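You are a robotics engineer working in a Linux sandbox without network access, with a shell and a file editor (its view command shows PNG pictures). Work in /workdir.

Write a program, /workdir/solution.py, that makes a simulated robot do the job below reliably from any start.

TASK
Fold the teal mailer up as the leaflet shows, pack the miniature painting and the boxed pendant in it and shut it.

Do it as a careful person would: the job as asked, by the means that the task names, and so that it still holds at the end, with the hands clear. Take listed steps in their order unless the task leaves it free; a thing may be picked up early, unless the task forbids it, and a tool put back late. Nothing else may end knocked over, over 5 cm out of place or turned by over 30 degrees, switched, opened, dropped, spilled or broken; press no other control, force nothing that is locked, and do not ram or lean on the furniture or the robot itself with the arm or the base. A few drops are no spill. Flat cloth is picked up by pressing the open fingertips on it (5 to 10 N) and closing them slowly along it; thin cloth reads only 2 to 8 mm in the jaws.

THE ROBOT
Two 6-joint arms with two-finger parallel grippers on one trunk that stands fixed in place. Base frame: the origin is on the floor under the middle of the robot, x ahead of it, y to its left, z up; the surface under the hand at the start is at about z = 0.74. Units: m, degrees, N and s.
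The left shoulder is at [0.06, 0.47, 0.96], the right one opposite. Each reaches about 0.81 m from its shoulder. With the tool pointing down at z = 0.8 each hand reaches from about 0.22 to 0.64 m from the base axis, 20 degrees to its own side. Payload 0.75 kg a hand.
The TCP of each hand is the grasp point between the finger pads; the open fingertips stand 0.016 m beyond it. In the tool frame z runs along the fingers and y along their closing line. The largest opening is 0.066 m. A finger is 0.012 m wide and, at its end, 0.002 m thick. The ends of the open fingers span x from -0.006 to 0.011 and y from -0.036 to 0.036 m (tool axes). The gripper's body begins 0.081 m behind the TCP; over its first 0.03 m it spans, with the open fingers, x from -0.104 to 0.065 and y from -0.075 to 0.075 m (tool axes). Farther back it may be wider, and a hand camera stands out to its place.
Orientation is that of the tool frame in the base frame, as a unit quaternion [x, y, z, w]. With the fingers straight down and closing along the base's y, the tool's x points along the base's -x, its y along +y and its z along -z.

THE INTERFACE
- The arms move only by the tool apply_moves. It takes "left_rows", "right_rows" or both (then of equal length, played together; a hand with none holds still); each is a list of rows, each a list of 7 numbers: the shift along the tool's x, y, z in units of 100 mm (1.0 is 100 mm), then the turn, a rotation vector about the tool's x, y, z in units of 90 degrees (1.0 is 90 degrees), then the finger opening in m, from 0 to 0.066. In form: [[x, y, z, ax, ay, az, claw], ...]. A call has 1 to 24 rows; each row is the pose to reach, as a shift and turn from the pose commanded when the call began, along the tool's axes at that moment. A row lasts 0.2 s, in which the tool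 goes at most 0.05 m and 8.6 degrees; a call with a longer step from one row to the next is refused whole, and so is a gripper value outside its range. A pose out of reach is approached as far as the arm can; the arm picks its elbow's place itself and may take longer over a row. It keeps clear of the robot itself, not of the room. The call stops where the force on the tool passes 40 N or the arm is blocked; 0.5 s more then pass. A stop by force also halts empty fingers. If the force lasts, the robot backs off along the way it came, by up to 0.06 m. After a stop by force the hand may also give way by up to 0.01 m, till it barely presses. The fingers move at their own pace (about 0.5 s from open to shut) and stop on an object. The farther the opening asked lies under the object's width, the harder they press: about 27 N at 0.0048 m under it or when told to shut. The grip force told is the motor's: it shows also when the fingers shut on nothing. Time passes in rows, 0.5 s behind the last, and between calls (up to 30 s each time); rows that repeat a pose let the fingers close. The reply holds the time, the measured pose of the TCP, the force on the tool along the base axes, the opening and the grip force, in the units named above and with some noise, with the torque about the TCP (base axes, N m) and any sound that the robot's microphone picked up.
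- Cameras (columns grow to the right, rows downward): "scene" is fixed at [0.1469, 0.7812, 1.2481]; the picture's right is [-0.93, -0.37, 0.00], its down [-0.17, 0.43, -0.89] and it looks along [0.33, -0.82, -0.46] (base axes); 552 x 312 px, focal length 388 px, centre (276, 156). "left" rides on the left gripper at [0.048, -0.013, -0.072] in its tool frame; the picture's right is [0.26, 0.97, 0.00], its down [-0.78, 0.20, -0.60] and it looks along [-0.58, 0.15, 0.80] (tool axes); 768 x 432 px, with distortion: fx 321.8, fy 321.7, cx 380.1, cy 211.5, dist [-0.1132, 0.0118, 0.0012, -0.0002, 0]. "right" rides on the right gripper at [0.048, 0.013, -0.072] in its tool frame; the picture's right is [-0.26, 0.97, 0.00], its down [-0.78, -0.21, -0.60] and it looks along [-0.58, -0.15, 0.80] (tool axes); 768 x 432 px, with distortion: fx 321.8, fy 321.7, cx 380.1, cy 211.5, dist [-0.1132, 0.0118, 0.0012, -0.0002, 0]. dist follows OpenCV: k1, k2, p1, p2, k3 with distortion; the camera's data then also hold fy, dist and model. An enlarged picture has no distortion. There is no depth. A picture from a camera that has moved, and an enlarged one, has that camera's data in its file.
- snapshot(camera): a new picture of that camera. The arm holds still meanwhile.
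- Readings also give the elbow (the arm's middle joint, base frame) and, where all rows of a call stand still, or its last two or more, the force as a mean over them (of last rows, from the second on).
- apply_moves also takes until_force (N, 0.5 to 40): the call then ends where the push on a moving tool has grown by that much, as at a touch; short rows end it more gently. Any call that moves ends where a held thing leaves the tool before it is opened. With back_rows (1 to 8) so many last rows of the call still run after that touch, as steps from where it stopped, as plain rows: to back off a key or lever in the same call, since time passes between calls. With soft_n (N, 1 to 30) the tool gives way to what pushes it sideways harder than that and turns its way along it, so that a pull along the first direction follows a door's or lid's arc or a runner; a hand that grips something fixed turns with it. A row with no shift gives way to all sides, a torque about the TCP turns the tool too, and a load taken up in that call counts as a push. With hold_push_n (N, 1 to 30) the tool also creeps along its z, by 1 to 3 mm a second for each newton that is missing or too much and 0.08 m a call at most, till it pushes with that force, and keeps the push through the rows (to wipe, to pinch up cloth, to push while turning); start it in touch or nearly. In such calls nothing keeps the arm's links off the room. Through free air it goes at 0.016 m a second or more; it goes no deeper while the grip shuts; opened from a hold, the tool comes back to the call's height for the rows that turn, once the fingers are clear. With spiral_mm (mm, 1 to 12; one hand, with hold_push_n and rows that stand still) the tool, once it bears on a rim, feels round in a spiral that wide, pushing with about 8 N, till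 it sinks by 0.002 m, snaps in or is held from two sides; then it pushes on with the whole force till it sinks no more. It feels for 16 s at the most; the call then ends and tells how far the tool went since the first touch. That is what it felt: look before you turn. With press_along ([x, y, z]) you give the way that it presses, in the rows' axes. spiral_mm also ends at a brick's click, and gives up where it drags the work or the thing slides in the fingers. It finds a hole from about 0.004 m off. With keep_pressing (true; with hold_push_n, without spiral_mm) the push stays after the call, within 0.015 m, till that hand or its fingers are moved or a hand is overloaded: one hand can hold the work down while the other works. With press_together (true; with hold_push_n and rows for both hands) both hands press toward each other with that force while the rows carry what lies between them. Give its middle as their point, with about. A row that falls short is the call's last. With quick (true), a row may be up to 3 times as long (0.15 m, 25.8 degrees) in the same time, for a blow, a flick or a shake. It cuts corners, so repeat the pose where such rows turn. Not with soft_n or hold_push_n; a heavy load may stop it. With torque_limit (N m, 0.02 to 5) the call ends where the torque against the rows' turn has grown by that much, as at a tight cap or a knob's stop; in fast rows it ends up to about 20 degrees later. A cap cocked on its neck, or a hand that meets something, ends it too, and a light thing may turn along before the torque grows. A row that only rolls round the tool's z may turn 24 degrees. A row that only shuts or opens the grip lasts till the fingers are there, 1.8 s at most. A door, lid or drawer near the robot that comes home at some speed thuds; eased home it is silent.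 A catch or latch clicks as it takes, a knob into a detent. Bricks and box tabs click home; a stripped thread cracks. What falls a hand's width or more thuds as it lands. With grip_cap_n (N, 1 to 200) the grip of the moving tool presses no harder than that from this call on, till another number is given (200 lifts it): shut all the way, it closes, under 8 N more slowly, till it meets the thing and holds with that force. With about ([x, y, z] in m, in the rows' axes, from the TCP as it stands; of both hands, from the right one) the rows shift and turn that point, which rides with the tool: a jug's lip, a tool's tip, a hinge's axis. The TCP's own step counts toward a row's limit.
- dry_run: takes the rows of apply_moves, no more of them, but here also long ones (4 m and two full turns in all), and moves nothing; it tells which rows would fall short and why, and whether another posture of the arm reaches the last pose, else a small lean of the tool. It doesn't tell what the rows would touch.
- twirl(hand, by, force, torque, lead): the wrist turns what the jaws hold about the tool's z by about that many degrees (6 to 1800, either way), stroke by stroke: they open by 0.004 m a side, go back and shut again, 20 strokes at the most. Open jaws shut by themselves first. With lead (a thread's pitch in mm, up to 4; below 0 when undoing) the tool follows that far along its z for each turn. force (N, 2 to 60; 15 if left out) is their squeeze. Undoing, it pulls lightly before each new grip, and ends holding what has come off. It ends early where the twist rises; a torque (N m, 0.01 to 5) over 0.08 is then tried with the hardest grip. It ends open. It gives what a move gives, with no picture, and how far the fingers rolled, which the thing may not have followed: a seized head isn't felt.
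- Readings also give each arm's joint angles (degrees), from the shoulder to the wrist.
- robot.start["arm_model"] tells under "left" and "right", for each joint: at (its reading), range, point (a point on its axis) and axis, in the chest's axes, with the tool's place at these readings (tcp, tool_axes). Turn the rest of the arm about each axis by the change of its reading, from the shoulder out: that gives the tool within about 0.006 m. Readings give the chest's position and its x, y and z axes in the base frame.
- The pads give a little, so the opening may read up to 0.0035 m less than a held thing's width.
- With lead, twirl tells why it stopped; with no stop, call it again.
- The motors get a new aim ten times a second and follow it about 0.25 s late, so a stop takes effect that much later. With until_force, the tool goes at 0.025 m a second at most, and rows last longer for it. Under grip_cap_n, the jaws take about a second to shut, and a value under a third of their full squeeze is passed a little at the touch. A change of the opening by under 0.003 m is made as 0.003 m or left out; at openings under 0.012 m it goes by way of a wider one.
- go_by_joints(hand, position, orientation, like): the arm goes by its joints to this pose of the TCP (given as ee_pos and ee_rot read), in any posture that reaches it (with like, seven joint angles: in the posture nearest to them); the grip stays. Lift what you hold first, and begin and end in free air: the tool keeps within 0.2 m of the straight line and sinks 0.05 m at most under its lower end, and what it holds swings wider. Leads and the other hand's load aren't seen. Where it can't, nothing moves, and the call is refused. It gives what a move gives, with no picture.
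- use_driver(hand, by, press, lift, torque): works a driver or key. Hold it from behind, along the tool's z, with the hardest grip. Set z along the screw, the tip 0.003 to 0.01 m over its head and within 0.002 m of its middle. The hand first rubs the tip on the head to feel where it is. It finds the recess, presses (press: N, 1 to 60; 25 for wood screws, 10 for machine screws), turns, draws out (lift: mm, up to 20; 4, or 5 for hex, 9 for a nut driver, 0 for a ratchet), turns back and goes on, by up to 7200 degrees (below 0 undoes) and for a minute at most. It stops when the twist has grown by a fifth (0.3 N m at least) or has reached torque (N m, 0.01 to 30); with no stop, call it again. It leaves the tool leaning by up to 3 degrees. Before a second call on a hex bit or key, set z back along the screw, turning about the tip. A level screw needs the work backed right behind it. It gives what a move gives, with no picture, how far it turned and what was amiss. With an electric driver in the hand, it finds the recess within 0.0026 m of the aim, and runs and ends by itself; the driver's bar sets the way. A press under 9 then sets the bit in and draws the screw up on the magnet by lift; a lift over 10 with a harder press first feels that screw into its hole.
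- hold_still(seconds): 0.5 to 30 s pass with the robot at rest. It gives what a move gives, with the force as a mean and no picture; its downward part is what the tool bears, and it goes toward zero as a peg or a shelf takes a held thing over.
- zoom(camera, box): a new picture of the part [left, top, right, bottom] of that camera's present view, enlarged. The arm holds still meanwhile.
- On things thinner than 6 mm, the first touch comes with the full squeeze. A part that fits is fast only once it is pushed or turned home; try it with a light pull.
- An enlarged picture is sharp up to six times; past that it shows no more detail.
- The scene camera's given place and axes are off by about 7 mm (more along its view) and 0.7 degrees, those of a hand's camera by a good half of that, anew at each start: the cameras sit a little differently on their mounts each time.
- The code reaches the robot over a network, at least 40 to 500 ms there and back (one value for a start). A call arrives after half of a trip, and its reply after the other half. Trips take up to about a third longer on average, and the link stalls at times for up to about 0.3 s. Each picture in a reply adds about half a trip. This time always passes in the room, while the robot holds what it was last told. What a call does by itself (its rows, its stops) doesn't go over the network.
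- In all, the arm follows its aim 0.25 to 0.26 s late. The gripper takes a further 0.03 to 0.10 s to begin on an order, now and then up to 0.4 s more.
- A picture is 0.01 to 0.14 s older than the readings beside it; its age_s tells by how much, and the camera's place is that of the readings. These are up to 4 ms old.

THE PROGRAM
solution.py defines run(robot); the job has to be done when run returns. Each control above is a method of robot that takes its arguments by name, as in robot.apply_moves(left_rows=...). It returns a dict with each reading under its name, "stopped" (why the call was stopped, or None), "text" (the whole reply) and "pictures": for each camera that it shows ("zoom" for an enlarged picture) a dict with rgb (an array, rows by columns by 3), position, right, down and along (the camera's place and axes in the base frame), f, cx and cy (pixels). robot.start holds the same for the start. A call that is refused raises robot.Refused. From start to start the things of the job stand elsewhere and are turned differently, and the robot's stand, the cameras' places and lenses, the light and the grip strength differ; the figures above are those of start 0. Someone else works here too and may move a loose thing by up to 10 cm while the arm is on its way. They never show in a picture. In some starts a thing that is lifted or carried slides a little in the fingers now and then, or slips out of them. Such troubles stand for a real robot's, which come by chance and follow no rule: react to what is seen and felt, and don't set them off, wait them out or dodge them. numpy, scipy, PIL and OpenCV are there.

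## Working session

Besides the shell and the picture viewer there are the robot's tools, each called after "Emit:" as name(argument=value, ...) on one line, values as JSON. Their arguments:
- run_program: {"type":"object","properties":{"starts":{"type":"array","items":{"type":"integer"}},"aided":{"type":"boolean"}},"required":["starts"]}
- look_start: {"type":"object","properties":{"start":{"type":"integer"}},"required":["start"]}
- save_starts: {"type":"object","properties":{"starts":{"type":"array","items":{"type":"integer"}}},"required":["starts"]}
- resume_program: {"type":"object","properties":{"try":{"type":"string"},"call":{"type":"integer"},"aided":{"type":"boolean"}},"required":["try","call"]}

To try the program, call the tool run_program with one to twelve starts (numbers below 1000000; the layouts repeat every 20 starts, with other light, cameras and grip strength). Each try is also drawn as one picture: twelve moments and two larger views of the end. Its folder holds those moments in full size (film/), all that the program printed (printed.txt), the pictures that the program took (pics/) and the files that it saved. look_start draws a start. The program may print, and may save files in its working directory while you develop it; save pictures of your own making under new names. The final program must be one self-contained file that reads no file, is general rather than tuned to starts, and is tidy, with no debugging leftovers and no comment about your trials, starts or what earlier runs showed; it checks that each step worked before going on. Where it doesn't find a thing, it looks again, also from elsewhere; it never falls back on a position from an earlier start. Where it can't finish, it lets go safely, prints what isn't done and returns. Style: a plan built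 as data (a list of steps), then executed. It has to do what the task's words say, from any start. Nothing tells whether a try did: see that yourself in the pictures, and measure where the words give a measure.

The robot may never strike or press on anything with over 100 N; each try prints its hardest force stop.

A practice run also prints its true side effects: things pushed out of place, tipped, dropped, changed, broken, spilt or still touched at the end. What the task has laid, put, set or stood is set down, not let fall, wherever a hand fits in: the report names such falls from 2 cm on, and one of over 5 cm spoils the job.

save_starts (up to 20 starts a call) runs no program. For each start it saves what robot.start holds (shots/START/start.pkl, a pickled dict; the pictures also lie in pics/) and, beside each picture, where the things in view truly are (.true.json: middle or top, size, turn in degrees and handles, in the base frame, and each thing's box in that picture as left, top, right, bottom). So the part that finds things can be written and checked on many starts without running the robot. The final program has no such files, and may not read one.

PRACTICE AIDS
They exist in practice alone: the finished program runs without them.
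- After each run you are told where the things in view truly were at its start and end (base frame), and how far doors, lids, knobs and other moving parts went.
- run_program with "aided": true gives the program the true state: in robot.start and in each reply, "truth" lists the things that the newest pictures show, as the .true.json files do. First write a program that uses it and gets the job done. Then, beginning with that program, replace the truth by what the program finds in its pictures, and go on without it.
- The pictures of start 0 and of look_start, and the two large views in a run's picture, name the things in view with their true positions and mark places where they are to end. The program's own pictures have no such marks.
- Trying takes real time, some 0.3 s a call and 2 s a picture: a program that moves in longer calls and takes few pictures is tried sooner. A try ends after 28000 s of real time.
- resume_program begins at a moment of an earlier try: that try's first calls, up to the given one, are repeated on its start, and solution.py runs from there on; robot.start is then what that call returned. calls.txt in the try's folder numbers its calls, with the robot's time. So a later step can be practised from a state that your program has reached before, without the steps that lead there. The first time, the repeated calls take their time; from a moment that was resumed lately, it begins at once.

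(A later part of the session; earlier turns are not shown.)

```bash
cd /workdir; cat dev/bench.py
```

```text
ARM_SPREAD = np.r_[np.radians([2, 1, 1, 3.5, 2, 2]), np.repeat([0.004, 0.005, 0.004, 0.007], 3)]
SCENE_SPREAD = np.r_[np.full(12, 1e-4), np.repeat([0.008, 0.012], 3)]
# For the right hand: fingertip (x, distance to its side, height), the camera's heading, where to and how far it leans.
SURVEY_POSES = [((0.32, 0.14, 0.17), 15, 270, 0), ((0.32, 0.15, 0.10), 0, 270, 45), ((0.35, 0.19, 0.10), 75, 345, 45),
                ((0.42, 0.19, 0.14), 165, 180, 45), ((0.46, 0.23, 0.17), 195, 255, 45)]
LOOKOUTS = [(0.32, 0.20, 0.17), (0.28, 0.21, 0.12), (0.38, 0.24, 0.20)]
ITEM_LOOKOUTS = [(0.30, 0.28, 0.20), (0.30, 0.42, 0.20), (0.42, 0.34, 0.20)]
CELL, CORNER = 0.004, np.array([0.1, -0.62])


def beside(hand, x, y, z):
    return np.array([x, -hand.side * y, TABLE + z])


def leaning(camera, toward, by):
    """Tool axes: fingers down, the camera at this heading, then the whole leant over."""
    return turn(heading(toward + 90), by) @ yawed(camera) @ np.diag([1, -1, -1.0])


def facing(tip, target):
    """Tool axes at which the camera sees the target clear of the fingers."""
    back = tip - target
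    toward = np.degrees(np.arctan2(back[1], back[0]))
    return leaning(toward, toward, np.degrees(np.arccos(unit(back)[2])) - 6)


class Frame:
    """The mailer's axes for one hand, in mm and degrees: x toward that hand's side, y toward the lid."""

    def __init__(self, mailer, side):
        self.mailer, self.side = mailer, side

    @property
    def axes(self):
        return yawed(self.mailer.yaw) * [self.side, 1, 1]

    def along(self, *vector):
        return self.axes @ np.ravel(vector)

    def at(self, *point):
        return self.mailer.centre + self.along(*point) / 1000

    def local(self, point):
        return self.axes.T @ (point - self.mailer.centre) * 1000

    def lean(self, toward, by, camera):
        return self.axes @ leaning(camera, toward, by) * [1, self.side, 1]

    def tool(self, line, back, aside, camera):
        """Closing along this heading, leant back toward it and aside (+90), the camera on that side (1) or not (-1)."""
        return (self.axes @ yawed(line) @ turn([0, 1, 0], back) @ turn([1, 0, 0], -aside) @ leaning(90 * camera, 0, 0)
                * [1, self.side, 1])


class Bench(Arms):
    """The arms, and what the cameras tell of the things before them."""

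    def __init__(self, robot):
        super().__init__(robot)
        self.mailer = Thing('mailer', teal, 3, mailer_parts(), cut=True)
        self.items = {item.name: item for item in (Item('miniature painting', purple, 51, 76, 17),
                                                   Item('boxed pendant', pink, 52, 52, 18))}
        for hand in self.hands.values():
            hand.box = Frame(self.mailer, hand.side)
        self.scene_trim = np.zeros(18)
        self.overview = View(robot.start['pictures']['scene'], self.scene_trim)
        self.watching = set()   # hands that wait at a lookout
        self.loose = set()      # hinges that may drift
        self.doubts = {}        # hinges that have been worked: the range in which their angle now lies
        self.fresh = False      # whether nothing has moved since the last look

    def play(self, paths, **options):
        self.watching -= set(paths)
        self.fresh = False
        super().play(paths, **options)

    def withdraw(self, *hands, lookout=0):
        moves = []
        for hand in hands:
            hand.finger, hand.squeeze = 0, 0.0
            tip = beside(hand, *LOOKOUTS[lookout])
            moves.append((hand, tip, facing(tip, self.mailer.centre * [1, 0.5, 1] + [0.02, 0, 0.03]), OPEN))
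        if moves:
            self.fly(*moves)
        self.watching |= set(hands)

    def hand_view(self, hand):
        return View(self.take(self.robot.snapshot(camera=hand.name))['pictures'][hand.name], hand.trim, hand)

    def scene_view(self, thing, margin):
        """The scene camera's picture, enlarged round this thing."""
        uv = self.overview.pixels(thing.placed(thing.rims))
        pad = margin * self.overview.f / np.linalg.norm(thing.centre - self.overview.place)
        size = np.array(self.overview.rgb.shape[:0:-1])
        low = np.clip(uv.min(0) - pad, 0, size - 50)
        box = [int(v) for v in (*low, *np.clip(uv.max(0) + pad, low + 50, size))]
        return View(self.take(self.robot.zoom(camera='scene', box=box))['pictures']['zoom'], self.scene_trim)

    def find_blank(self, views):
        blank = self.mailer
        blank.state[:3] = 0.4, 0, -np.pi / 2
        blank.search(views, 0.24, 0.03, 180, 12)
        blank.search(views[:1], 0.04, 0.008, 12, 3)
        blank.fit(views[:1], self.spread(), (10, 5, 3))
        good, tried = blank.evidence(views[:1])
        return good > 0.5 * tried > 30

    def calibrate(self, views):
        """Learn the arms' and cameras' errors from pictures of the flat blank; tell whether they all agree."""
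        blank, known = self.mailer, self.mailer.state.copy()
        trims = [(hand.trim, ARM_SPREAD) for hand in self.hands.values()] + [(self.scene_trim, SCENE_SPREAD)]

        def agrees(view):
            good, tried = blank.evidence([view])
            return good > 0.7 * tried > 30

        for view in views:
            blank.search([view], 0.056, 0.008, 12, 3)
            angle, seen_at = known[2] - blank.state[2], blank.centre
            blank.state[:] = known
            view.slip[:] = *(blank.centre + rot_z(angle) @ (view.place - seen_at) - view.place), 0, 0, angle
            view.settle()
            blank.fit([view], np.full(len(known), 1e-4), (30, 20, 12, 6, 3), (0.03, 4))
        clear = [view for view in views if agrees(view)]
        if len(clear) < 7:
            return False
        blank.fit(clear, self.spread(), (4, 4), (0.005, 1), trims)
        blank.fit(clear, self.spread(), (4, 3), (0.0005, 0.15), trims)
        for view in views:
            view.settle(None if view in clear else 0)
        blank.fit(views, self.spread(), (8, 4, 3), (0.0005, 0.15), trims)
        self.overview.settle(0)
        sound = [view.side for view in views if agrees(view) and np.linalg.norm(view.slip[:3]) < 0.003]
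        return 0 in sound and min(sound.count(side) for side in HAND_OF) >= 4

    def map_table(self, views):
        """Find the table's near edge, and for each place on it how far the bare top goes on."""
        grid = np.dstack([*(np.mgrid[:175, :310] * CELL + CORNER[:, None, None]), np.full((175, 310), TABLE)])
        covered = np.zeros(grid.shape[:2], np.uint8)
        for thing in (self.mailer, *self.items.values()):
            for part in range(len(thing.names)):
                cells = (thing.placed(thing.rims[thing.rims[:, 0] == part])[:, 1::-1] - CORNER[::-1]) / CELL
                cv2.fillConvexPoly(covered, cv2.convexHull(np.int32(cells.round())), 1)
        covered = covered > 0
        near = ~covered & (np.linalg.norm(grid - self.mailer.centre - [0.05, 0, 0], axis=2) < 0.25)
        bare, seen = 0, 1e-6
        for view in views:
            uv = view.pixels(grid)
            r, g, b = (sample(channel, uv) for channel in view.rgb)
            shown = sample(1 - np.float32(view.machine), uv) > 0.99
            if (shown & near).sum() > 300:
                warmth = (r - b) / (r + g + b + 1)
                weight = shown / ((grid - view.place) ** 2).sum(2)
                bare, seen = bare + weight * (warmth > 0.55 * np.median(warmth[shown & near])), seen + weight
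        blocked = cv2.morphologyEx(np.uint8((bare < 0.45 * seen) & ~covered), cv2.MORPH_OPEN, np.ones((5, 5)))
        _, labels, stats, _ = cv2.connectedComponentsWithStats(blocked)
        blocked = (labels > 0) & (stats[labels, cv2.CC_STAT_AREA] > 300)
        self.edge = CORNER[0] + CELL * np.median(blocked[:, 80:230].argmin(0))
        blocked[grid[..., 0] < self.edge + 0.05] = False
        self.room = cv2.distanceTransform(np.uint8(~blocked), cv2.DIST_L2, 5) * CELL

    def room_at(self, points):
        return sample(self.room, ((points[..., :2] - CORNER) / CELL)[..., ::-1])

    def spread(self):
        return np.r_[0.02, 0.02, 0.1, [0.07 if name in self.loose else 0.003 for name in self.mailer.names[1:]]]

    def doubt(self, hinges, expected, low, high):
        """Note that these hinges are about to be worked."""
        self.mailer.bend(hinges, expected)
        self.doubts[tuple(hinges)] = low, high
        self.loose |= set(hinges)

    def read_mailer(self, views):
        """Bring the mailer's state into line with these pictures, if they show it."""
        mailer, before, slip = self.mailer, self.mailer.state.copy(), (0.001, 0.2)
        open_hinges = [name for hinges in self.doubts for name in hinges]
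        sure = ~mailer.carried(open_hinges)
        for search in (None, (0.024, 0.004, 8, 2), (0.13, 0.01, 40, 5)):
            if search:
                mailer.search(views, *search)
            mailer.fit(views, self.spread(), (12, 6, 3), slip, only=sure)
            good, tried = mailer.evidence(views, sure)
            if good > 0.6 * tried > 25:
                break
            mailer.state[:] = before
            for view in views:
                view.settle(0)
        else:
            return False
        for hinges in sorted(self.doubts, key=lambda names: mailer.names.index(names[0])):
            open_hinges = [name for name in open_hinges if name not in hinges]
            mailer.scan(views, hinges, self.doubts[hinges], mailer.carried(hinges) & ~mailer.carried(open_hinges))
        mailer.fit(views, self.spread(), (6, 3), slip)
        self.doubts = {}
        return True

    def look(self):
        """Find the mailer and its angles anew, from other lookouts too if need be."""
        for lookout in range(len(LOOKOUTS)):
            if self.fresh:
                return
            watchers = [hand for hand in self.hands.values() if hand in self.watching]
            if lookout:
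                self.withdraw(*watchers, lookout=lookout)
            views = [self.scene_view(self.mailer, 0.12 if lookout else 0.04), *map(self.hand_view, watchers)]
            self.fresh = self.read_mailer(views)
        if not self.fresh:
            raise Trouble('the mailer cannot be made out')

    def read_item(self, item, views, reach):
        """Find the item within this reach of where it was, on the table or in the mailer."""
        before = item.state.copy()
        item.search(views, reach, 0.012, item.symmetry / 2, 30)
        item.search(views, 0.012, 0.003, 24, 6)
        inside = (abs(self.hands[1].box.local(item.centre)[:2]) < [85, 52]).all()
        item.floor = TABLE + self.mailer.thickness * inside
        item.fit(views, [0.01, 0.01, 0.2], (16, 8, 4), (0.001, 0.2))
        good, tried = item.evidence(views, radius=4)
        if good > 0.45 * tried > 15:
            return True
        item.state[:] = before
        return False

    def find(self, item):
        """Look for the item where it was, then all over the table from several places."""
        if self.read_item(item, [self.scene_view(item, 0.12)], 0.12):
            return
        views, free = [], list(self.watching)
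        for place in ITEM_LOOKOUTS:
            self.fly(*[(hand, beside(hand, *place), leaning(180, 0, 0), OPEN) for hand in free])
            views += map(self.hand_view, free)
            found = self.find_anywhere(item, views)
            if found:
                break
        self.withdraw(*free)
        if not found:
            raise Trouble(f'the {item.name} cannot be found')

    def find_anywhere(self, item, views):
        for y in sorted((0.36, 0, -0.36), key=lambda y: abs(y - item.state[1])):
            item.state[:2] = 0.39, y
            if self.read_item(item, views, 0.204):
                return True
        return False
```

```bash
cd /workdir; sed -n 1,380p dev/job.py
```

```text
X, Y, Z = np.eye(3)
FRONT_HINGE, BACK_HINGE = ((0, -51.4, 1.5), -X), ((0, 51.6, 1.5), X)
SIDE_HINGE, INNER_HINGE = ((88.3, 0, 1.5), -Y), ((149, 0, 1.5), -Y)
# Ways to pin the mailer with one hand: its lean, its opening, and its way down to the spot, which is the last point.
HOLDS = {'front': ((49, 36, 175), 0.0, [(100, 0, 110), (6, 22, 60), (6, 22, 12), (6, 22, 3)]),
         'middle': ((-40, 4, 56), 0.0, [(120, -10, 120), (2, -4, 80), (2, -4, 12), (2, -4, 3)]),
         'wall': ((12, 39, 137), 0.0, [(160, -15, 120), (122, -12, 50), (122, -12, 12), (122, -12, 3)]),
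         'inside': ((-35, 10, 89), 0.0, [(190, -15, 130), (56, -14, 90), (46, -10, 12), (46, -10, 3)]),
         'box': ((270, 17, 90), 0.05, [(130, -40, 150), (9, -24, 90), (9, -3, 12), (9, 0, 3)])}
DRAG_SPOTS = [(118, 0), (118, 35), (118, -35), (103, 76), (103, -76), (55, 150)]
# Where the wrists (of the hand that lifts the lid, and of the other) and the lowest parts of the hands get to
# while the front and back wall are raised.
LEAD_WRISTS = [(154, 187, 216), (89, 118, 178), (170, -70, 290)]
OTHER_WRISTS = [(-13, -13, 215), (-32, -60, 250), (-100, -15, 240)]
LOW_PARTS = [(-7, -160), (-62, -160)]


def swung(hinge, point, deg):
    origin, axis = hinge
    return origin + turn(axis, deg) @ (np.array(point, float) - origin)


def posed(points, poses):
    """These points (mm, mailer frame) at each pose (x, y, yaw) of the mailer."""
    c, s = np.cos(poses[..., 2:]), np.sin(poses[..., 2:])
    x, y, z = np.divide([(*p, 0)[:3] for p in points], 1000).T
    return np.stack([poses[..., :1] + c * x - s * y, poses[..., 1:2] + s * x + c * y, TABLE + z + 0 * c], -1)


def up(deg):
    """Along a flap that is tipped this far from upright toward the front."""
    return np.array([0, -sin(deg), cos(deg)])


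def side_hinges(hand):
    return [f'{hand.name} {part}' for part in ('outer wall', 'wall top', 'inner wall')]


class Job(Bench):
    """The steps of the job, and the tests that tell whether each is done."""

    def __init__(self, robot):
        super().__init__(robot)
        self.outline = np.unique(self.mailer.rims[::6, 1:3] * 1000, axis=0)
        self.surveyed, self.lead = False, 1
        self.holder = self.holding = None
        self.places, self.parking, self.slots, self.clicked = {}, {}, {}, set()

    # Getting ready

    def survey(self):
        hands = list(self.hands.values())
        for trim in (self.scene_trim, *(hand.trim for hand in hands)):
            trim[:] = 0
        for hand in hands:
            hand.restart(hand.command)
        self.overview = View(self.take(self.robot.snapshot(camera='scene'))['pictures']['scene'], self.scene_trim)
        first = [self.overview, *map(self.hand_view, hands)]
        if not self.find_blank(first):
            raise Trouble('the flat mailer cannot be found')
        shift = np.clip(0.6 * (self.mailer.centre - [0.35, 0, TABLE]), [0, -0.05, 0], [0.04, 0.05, 0])
        views = []
        for tip, camera, toward, by in SURVEY_POSES:
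            self.fly(*[(hand, beside(hand, *tip) + shift, leaning(hand.side * camera + 180, hand.side * toward, by), OPEN)
                       for hand in hands])
            views += map(self.hand_view, hands)
        views.append(self.scene_view(self.mailer, 0.04))
        if not self.calibrate(views):
            raise Trouble('the pictures of the mailer do not agree')
        for hand in hands:
            hand.restart(hand.command)
        for view in first:
            view.settle(0)
        self.withdraw(*hands)
        for item in self.items.values():
            if not self.find_anywhere(item, first + views[:2]):
                self.find(item)
        self.map_table(first + views)
        self.choose_places()
        self.surveyed = True

    def choose_places(self):
        """Where the mailer is to lie while its walls are raised and afterwards, clear of all else and within reach."""
        home = np.array([max(0.355, self.edge + 0.06), 0, -np.pi / 2])
        poses = home + np.mgrid[-0.05:0.021:0.005, -0.1:0.101:0.01, -0.5:0.51:0.05].reshape(3, -1).T
        scores = {}
        for lead in (1, -1):
            reach = [np.linalg.norm(posed(np.multiply(wrists, [lead, 1, 1]), poses) - shoulder(side), axis=2).max(1)
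                     for side, wrists in ((lead, LEAD_WRISTS), (-lead, OTHER_WRISTS))]
            margins = [0.585 - np.maximum(*reach), self.room_at(posed(self.outline, poses)).min(1) - 0.012,
                       posed(np.multiply(LOW_PARTS, [lead, 1]), poses)[..., 0].min(1) - 0.165,
                       poses[:, 0] - self.edge - 0.05]
            scores[lead] = np.min(margins, 0).clip(None, 0.006) - 0.02 * np.linalg.norm((poses - home) * [1, 1, 0.2], axis=1)
        self.lead = max(scores, key=lambda lead: scores[lead].max())
        self.places = {'flat': poses[scores[self.lead].argmax()], 'home': home}
        for item, slot in zip(sorted(self.items.values(), key=lambda item: item.state[1]), (31, -31)):
            self.slots[item] = slot

    def route(self, place):
        """Poses on the mailer's way there, bowed toward the robot as far as other things call for."""
        start, t = self.mailer.state[:3], np.linspace(0, 1, 23)[:, None]
        routes = np.array([start + (self.places[place] - start) * t - np.sin(np.pi * t) * [bow, 0, 0]
                           for bow in np.arange(0, 0.061, 0.01)])
        room = self.room_at(posed(self.outline, routes)).min(2)[:, 1:-1].clip(0, 0.018)
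        return routes[(room.sum(1) * (place == 'flat')).round(3).argmax()]

    def clearance(self, points, item):
        """How far the item, at these places, keeps from where the mailer and the fingers still have to go."""
        walls_up = self.mailer['back wall'] > 45
        poses = self.route('home') if walls_up else np.r_[self.route('flat'), [self.places['home']]]
        swept = posed([p for p in self.outline if p[1] < 110 or not walls_up], poses).reshape(-1, 3)
        fingers = posed([(x, y) for x in (-262, -230, 230, 262) for y in (-30, 0)], self.places['home'])
        return np.linalg.norm(points[:, None, :2] - np.r_[swept, fingers][:, :2], axis=2).min(1) - item.radius

    def is_clear(self, name):
        item = self.items[name]
        self.look()
        self.find(item)
        return self.clearance(item.centre[None], item)[0] > 0.006

    def parking_place(self, item):
        side = np.sign(item.state[1])
        spots = np.mgrid[0.34:0.46:0.01, 0.26:0.48:0.01, TABLE:1].reshape(3, -1).T * [1, side, 1]
        margins = [self.clearance(spots, item) - 0.012, self.room_at(spots) - item.radius, spots[:, 0] - self.edge - 0.055]
        return spots[(np.min(margins, 0).clip(None, 0.008) - 0.02 * np.linalg.norm(spots - [0.38, 0, TABLE], axis=1)).argmax()]

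    def move_aside(self, name):
        item = self.items[name]
        hand = self.hands[-1 if item.state[1] > 0 else 1]
        place, R = self.parking_place(item), leaning(180, 0, 0)
        self.pick(hand, item, R)
        self.go(hand, (hand.aim() + 0.012 * Z,), speed=0.006)
        self.fly((hand, place + 0.018 * Z, R))
        self.set_down(hand, place)
        self.go(hand, (place + 0.08 * Z,), speed=0.02)
        self.withdraw(hand)

    def pick(self, hand, item, R):
        """Grip the item with the tool leant as in R, and turned as little from R as will do."""
        def grip():
            turned = np.degrees(item.state[2] - np.arctan2(R[1, 1], R[0, 1]))
            return yawed((turned + item.symmetry / 2) % item.symmetry - item.symmetry / 2) @ R

        hand.finger = 0
        self.fly((hand, item.centre + 0.11 * Z, grip(), OPEN))
        for _ in range(4):
            before = item.centre
            if not self.read_item(item, [self.hand_view(hand), self.scene_view(item, 0.1)], 0.12):
                raise Trouble(f'the {item.name} is not under the hand')
            near = np.linalg.norm(item.centre - before) < 0.008
            if near and hand.aim()[2] < item.floor + 0.05:
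                break
            self.fly((hand, item.centre + (0.04 if near else 0.11) * Z, grip()))
        else:
            raise Trouble(f'the {item.name} does not keep still')
        self.go(hand, (item.centre + 0.03 * Z, grip()), (item.centre + 0.006 * Z,), speed=0.008)
        hand.squeeze = 0.02
        self.go(hand, (None, None, item.width), rest=3)
        if not -0.007 < hand.opening - item.width < 0.003:
            raise Trouble(f'the {item.name} is not in the fingers')
        hand.load = item

    def set_down(self, hand, place):
        self.go(hand, (place + 0.005 * Z,), speed=0.004, rest=1)
        item, hand.load, hand.squeeze = hand.load, None, 0.0
        item.state[:3] = *place[:2], np.arctan2(*hand.goal[1][1::-1, 1])
        self.go(hand, (None, None, item.width + 0.008), rest=2)

    def lies_at(self, place):
        self.look()
        off = self.mailer.state[:3] - self.places[place]
        return np.hypot(*off[:2]) < 0.008 and abs(off[2]) < 0.055

    def drag(self, place):
        """Slide the mailer along under a fingertip of each hand."""
        self.release()
        route, walls_up = self.route(place), self.mailer['back wall'] > 45
        route = route[abs(route[:, 2] - route[0, 2]) < 0.62]
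        spots = [(side * x, y) for x, y in DRAG_SPOTS[:1 if walls_up else None] for side in HAND_OF]
        tracks = posed(spots, route).transpose(1, 0, 2) + 0.003 * Z
        margin = {side: np.minimum(tracks[..., 0] - 0.27,
                                   0.57 - np.linalg.norm(tracks + [0, -0.09 * side, 0.2] - shoulder(side), axis=2)).min(1)
                  for side in HAND_OF}
        apart = (tracks[:, None, :, 1] - tracks[None, :, :, 1]).min(2)
        score = np.minimum(np.minimum.outer(margin[-1], margin[1]), apart - 0.14).clip(None, 0.01) + 0.01 * apart
        paths = {}
        for hand, k in zip(self.hands.values(), np.unravel_index(score.argmax(), score.shape)):
            way = unit(np.gradient(tracks[k], axis=0))
            paths[hand] = [(p, yawed(np.degrees(pose[2]) + 90 if walls_up else 0) @ leaning(180, -90 * hand.side, 25), 0.0,
                            5.3 * d - 12 * Z) for p, d, pose in zip(tracks[k], way, route)]
            hand.finger = 0
        for height in (0.06, 0.012):
            self.fly(*[(hand, stops[0][0] + height * Z, *stops[0][1:3]) for hand, stops in paths.items()])
        if self.has_shifted():
            raise Trouble('the mailer has been moved')
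        self.play({hand: hand.path([stops[0][:1], (None, None, None, -12 * Z)], 0.005, rest=1) for hand, stops in paths.items()})
        self.play({hand: hand.path(stops[:1], 1) for hand, stops in paths.items()})
        self.play({hand: stops + [(*stops[-1][:3], -12 * Z)] for hand, stops in paths.items()})
        self.mailer.state[:3] = route[-1]
        self.play({hand: hand.path([(None,), (hand.aim() + 0.07 * Z,)]) for hand in paths})
        self.withdraw(*paths)

    def has_shifted(self):
        before = self.mailer.state[:3].copy()
        self.look()
        return np.linalg.norm((self.mailer.state[:3] - before) * [1, 1, 0.12]) > 0.007

    # Holding and pushing

    def worker(self, side, hold):
        """The hand on this side, once the other one pins the mailer."""
        hand, (lean, gap, way) = self.hands[-side], HOLDS[hold]
        if (self.holder, self.holding) != (hand, hold):
            self.release()
            self.look()
            box, hand.finger = hand.box, 0
            self.fly((hand, box.at(way[0]), box.lean(*lean), gap))
            self.fly((hand, box.at(way[1])))
            if self.has_shifted():
                self.fly((hand, box.at(way[1]), box.lean(*lean)))
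            self.fly((hand, box.at(way[2])))
            self.go(hand, (box.at(way[3]),), speed=0.005)
            self.go(hand, (None, None, None, -22 * Z), rest=1)
            self.holder, self.holding = hand, hold
        self.look()
        if np.linalg.norm(hand.box.local(hand.tip())[:2] - way[3][:2]) > 12:
            raise Trouble('the holding finger is not on its spot')
        return self.hands[side]

    def release(self):
        hand, self.holder = self.holder, None
        if hand:
            self.go(hand, (None,), *[(hand.box.at(point),) for point in HOLDS[self.holding][2][2::-1]])
            self.withdraw(hand)

    def braced(self, hand, *stops, speed):
        """Go through the stops while the holding hand leans against the push."""
        paths, holder = {hand: hand.path(stops, speed)}, self.holder
        if holder:
            paths[holder] = [(holder.aim(), holder.goal[1], holder.gap, np.r_[-0.7 * push[:2], holder.push[2]])
                             for *_, push in paths[hand]]
        self.play(paths)

    def track(self, hand, stops, speed, most):
        """Go through the stops, adding what force was missing at the one before."""
        extra = np.zeros(3)
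        for p, R, gap, push in stops:
            self.braced(hand, (p, R, gap, push + extra), speed=speed)
            extra = np.clip(extra + 0.65 * hand.missing_push(), -most, most)
            if np.linalg.norm(hand.tip() - hand.aim()) > 0.016:
                raise Trouble(f'the {hand.name} hand is held up')

    def catch(self, hand, edge, outward, R, push):
        """Set an open finger down beside a flap's edge and press it against the edge."""
        box, out, edge = hand.box, 7 * heading(outward), np.array([*edge, 0.0])
        hand.lead_with(R, box.along(out))
        self.fly((hand, box.at(edge + out + 40 * Z), R, OPEN))
        self.fly((hand, box.at(edge + out + 6 * Z)))
        self.go(hand, (box.at(edge + out - Z), None, None, -3 * Z), speed=0.003)
        self.braced(hand, (box.at(edge - Z), None, None, box.along(push) * min(1, 5 / np.linalg.norm(push)) - 3 * Z),
                    (None, None, None, box.along(push) - 4 * Z), speed=0.03)

    def is_bent(self, name, least):
        self.look()
        return self.mailer[name] >= least

    def is_lifted(self, name, x, y, least):
        self.look()
        return self.mailer.point(name, x, y)[2] >= TABLE + least / 1000

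    # The front and back wall

    def crease_front_wall(self):
        hand = self.worker(-self.lead, 'front')
        box, edge, way = hand.box, (32, -110.3, -1), heading(100)
        self.fly((hand, box.at(120, -80, 110), box.tool(270, 4, 0, -1), OPEN))
        self.doubt(['front wall'], 7, 0, 30)
        self.catch(hand, edge[:2], 270, box.tool(270, 4, 0, -1), 13 * way)
        for angle, force in ((8, 13), (16, 13), (22, 12.7), (28, 11.8)):
            self.braced(hand, (box.at(swung(FRONT_HINGE, edge, angle)), None, None, box.along(way) * force), speed=0.004)
        self.braced(hand, (box.at(swung(FRONT_HINGE, edge, 20)),), (box.at(32, -120, 12),), speed=0.005)
        self.go(hand, (box.at(32, -120, 50),))
        self.withdraw(hand)

    def fold_front_wall(self):
        hand = self.worker(-self.lead, 'front')
        box, start = hand.box, min(self.mailer['front wall'], 55)
        overlap = min(swung(FRONT_HINGE, (32, -110.3, 0), start)[2] - 3, 7)

        def stop(angle):
            point = (swung(FRONT_HINGE, (32, -110.3, 0), angle) - overlap * Z if angle < 90 else
                     swung(FRONT_HINGE, (32, overlap - 108.4, 0), angle))
            force = 2 if angle == start else np.interp(angle, [45, 60, 90, 150], [6, 5, 4.5, 2])
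            return (box.at(point), box.tool(270, np.interp(angle, [60, 90], [4, 0]), np.interp(angle, [45, 100], [0, 20]), -1),
                    np.interp(angle, [80, 110], [OPEN, 0.03]), box.along(force * Y))

        p, R, *_ = stop(start)
        hand.lead_with(R, box.along(-Y))
        self.fly((hand, box.at(120, -80, 110), R, OPEN))
        self.fly((hand, p + box.along(0, -0.009, 0.04)))
        self.fly((hand, p + box.along(0, -0.009, 0.006)))
        self.go(hand, (p + box.along(0, -0.008, 0),), speed=0.005)
        self.doubt(['front wall'], 83, 0, 105)
        for angle in np.arange(start, 58, 10):
            self.braced(hand, stop(angle), speed=0.005)
        self.track(hand, map(stop, (*range(65, 140, 10), 141, 144)), 0.006, 10)
        self.dwell(6)
        self.braced(hand, *[stop(angle)[:3] for angle in (130, 110, 90, 75)], speed=0.01)
        self.go(hand, (hand.aim() + box.along(0, -0.01, 0.05),))
        self.withdraw(hand)

    def behind_lid(self, box, angle, force=0, overlap=15):
        """The stop at which a finger behind the lid wing's edge holds back wall and lid at this angle."""
        point = (swung(BACK_HINGE, (97, 196.8, 0), angle) - overlap * Z if angle < 90 else
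                 swung(BACK_HINGE, (97, 196.8 - overlap, 0), angle))
        R = box.tool(np.interp(angle, [10, 70], [70, 90]), np.interp(angle, [0, 25, 50, 90], [6, 10, 10, 0]),
                     np.interp(angle, [20, 90], [-12, -25]), 1)
        return box.at(point), R, OPEN, box.along(heading(np.interp(angle, [20, 70], [248, 262]))) * force

    def reach_behind_lid(self, hand, angle):
        box = hand.box
        p, R, *_ = self.behind_lid(box, angle)
        hand.lead_with(R, box.along(Y))
        self.fly((hand, box.at(200, 60, 130), R, OPEN))
        self.fly((hand, p + box.along(0.05, 0, 0.02)))
        self.fly((hand, p))

    def crease_back_wall(self):
        hand = self.worker(self.lead, 'middle')
        box, edge, way = hand.box, (95, 197.5, -1), heading(248)
        self.fly((hand, box.at(170, 120, 110), box.tool(70, 6, -12, 1), OPEN))
        self.doubt(['back wall'], 3, 0, 24)
        self.loose.add('lid')
        self.catch(hand, edge[:2], 70, box.tool(70, 6, -12, 1), 9 * way)
        for angle, force in ((8, 9), (16, 9), (22, 9), (28, 8), (33, 7)):
            self.braced(hand, (box.at(swung(BACK_HINGE, edge, angle)), None, None, box.along(way) * force), speed=0.006)
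        self.dwell(2)
        self.braced(hand, (box.at(swung(BACK_HINGE, edge, 16)), None, None, box.along(way) * 4), (box.at(100, 208, 28),), speed=0.008)
        self.go(hand, (box.at(130, 205, 70),))
        self.withdraw(hand)

    def lift_back_wall(self):
        hand = self.worker(self.lead, 'middle')
        box, overlap = hand.box, np.clip(1000 * (self.mailer.point('lid', 0, 196.8)[2] - TABLE), 2, 15)
        self.fly((hand, box.at(170, 120, 110), box.tool(70, 6, -12, 1), OPEN))
        self.doubt(['back wall'], 30, 0, 60)
        self.catch(hand, (97, 196.8), 70, box.tool(70, 6, -12, 1), 4 * heading(248))
        for angle in range(15, 80, 10):
            self.braced(hand, self.behind_lid(box, angle, np.interp(angle, [30, 45, 75], [5, 3, 1.5]),
                                              np.interp(angle, [45, 65], [overlap, 15])), speed=0.008)
        self.braced(hand, *[self.behind_lid(box, angle) for angle in (60, 45, 30)], speed=0.015)
        self.go(hand, (hand.aim() + box.along(0.06, 0, 0.03),))
        self.withdraw(hand)

    def fold_back_wall(self):
        hand = self.worker(self.lead, 'wall')
        box, start = hand.box, min(self.mailer['back wall'], 70)
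        self.reach_behind_lid(hand, start - 6)
        self.doubt(['back wall'], 81, 0, 105)
        for angle in (*np.arange(start + 12, 132, 14), 138, 144, 150):
            self.braced(hand, self.behind_lid(box, angle, np.interp(angle, [45, 60, 120, 145], [1, 1.3, 1, 0.5])), speed=0.012)
        self.dwell(6)
        self.braced(hand, *[self.behind_lid(box, angle) for angle in (130, 115, 100, 88, 78)], speed=0.015)
        self.go(hand, (hand.aim() + box.along(0.06, 0, 0.03),))
        self.withdraw(hand)

    def straighten_front_wall(self, side):
        hand = self.worker(side, 'inside')
        box = hand.box
        self.fly((hand, box.at(190, -30, 90), box.lean(-20, 44, -79), 0.0))
        self.fly((hand, box.at(135, -85, 50)))
        self.fly((hand, box.at(76, -82, 28)))
        self.doubt(['front wall'], 84, 60, 96)
        self.go(hand, (box.at(76, -59, 28), None, None, box.along(2 * Y)), speed=0.006, rest=1)
        self.go(hand, (box.at(76, -80, 28),), (box.at(150, -85, 60),), speed=0.015)
        self.withdraw(hand)

    def straighten_back_wall(self, side):
```

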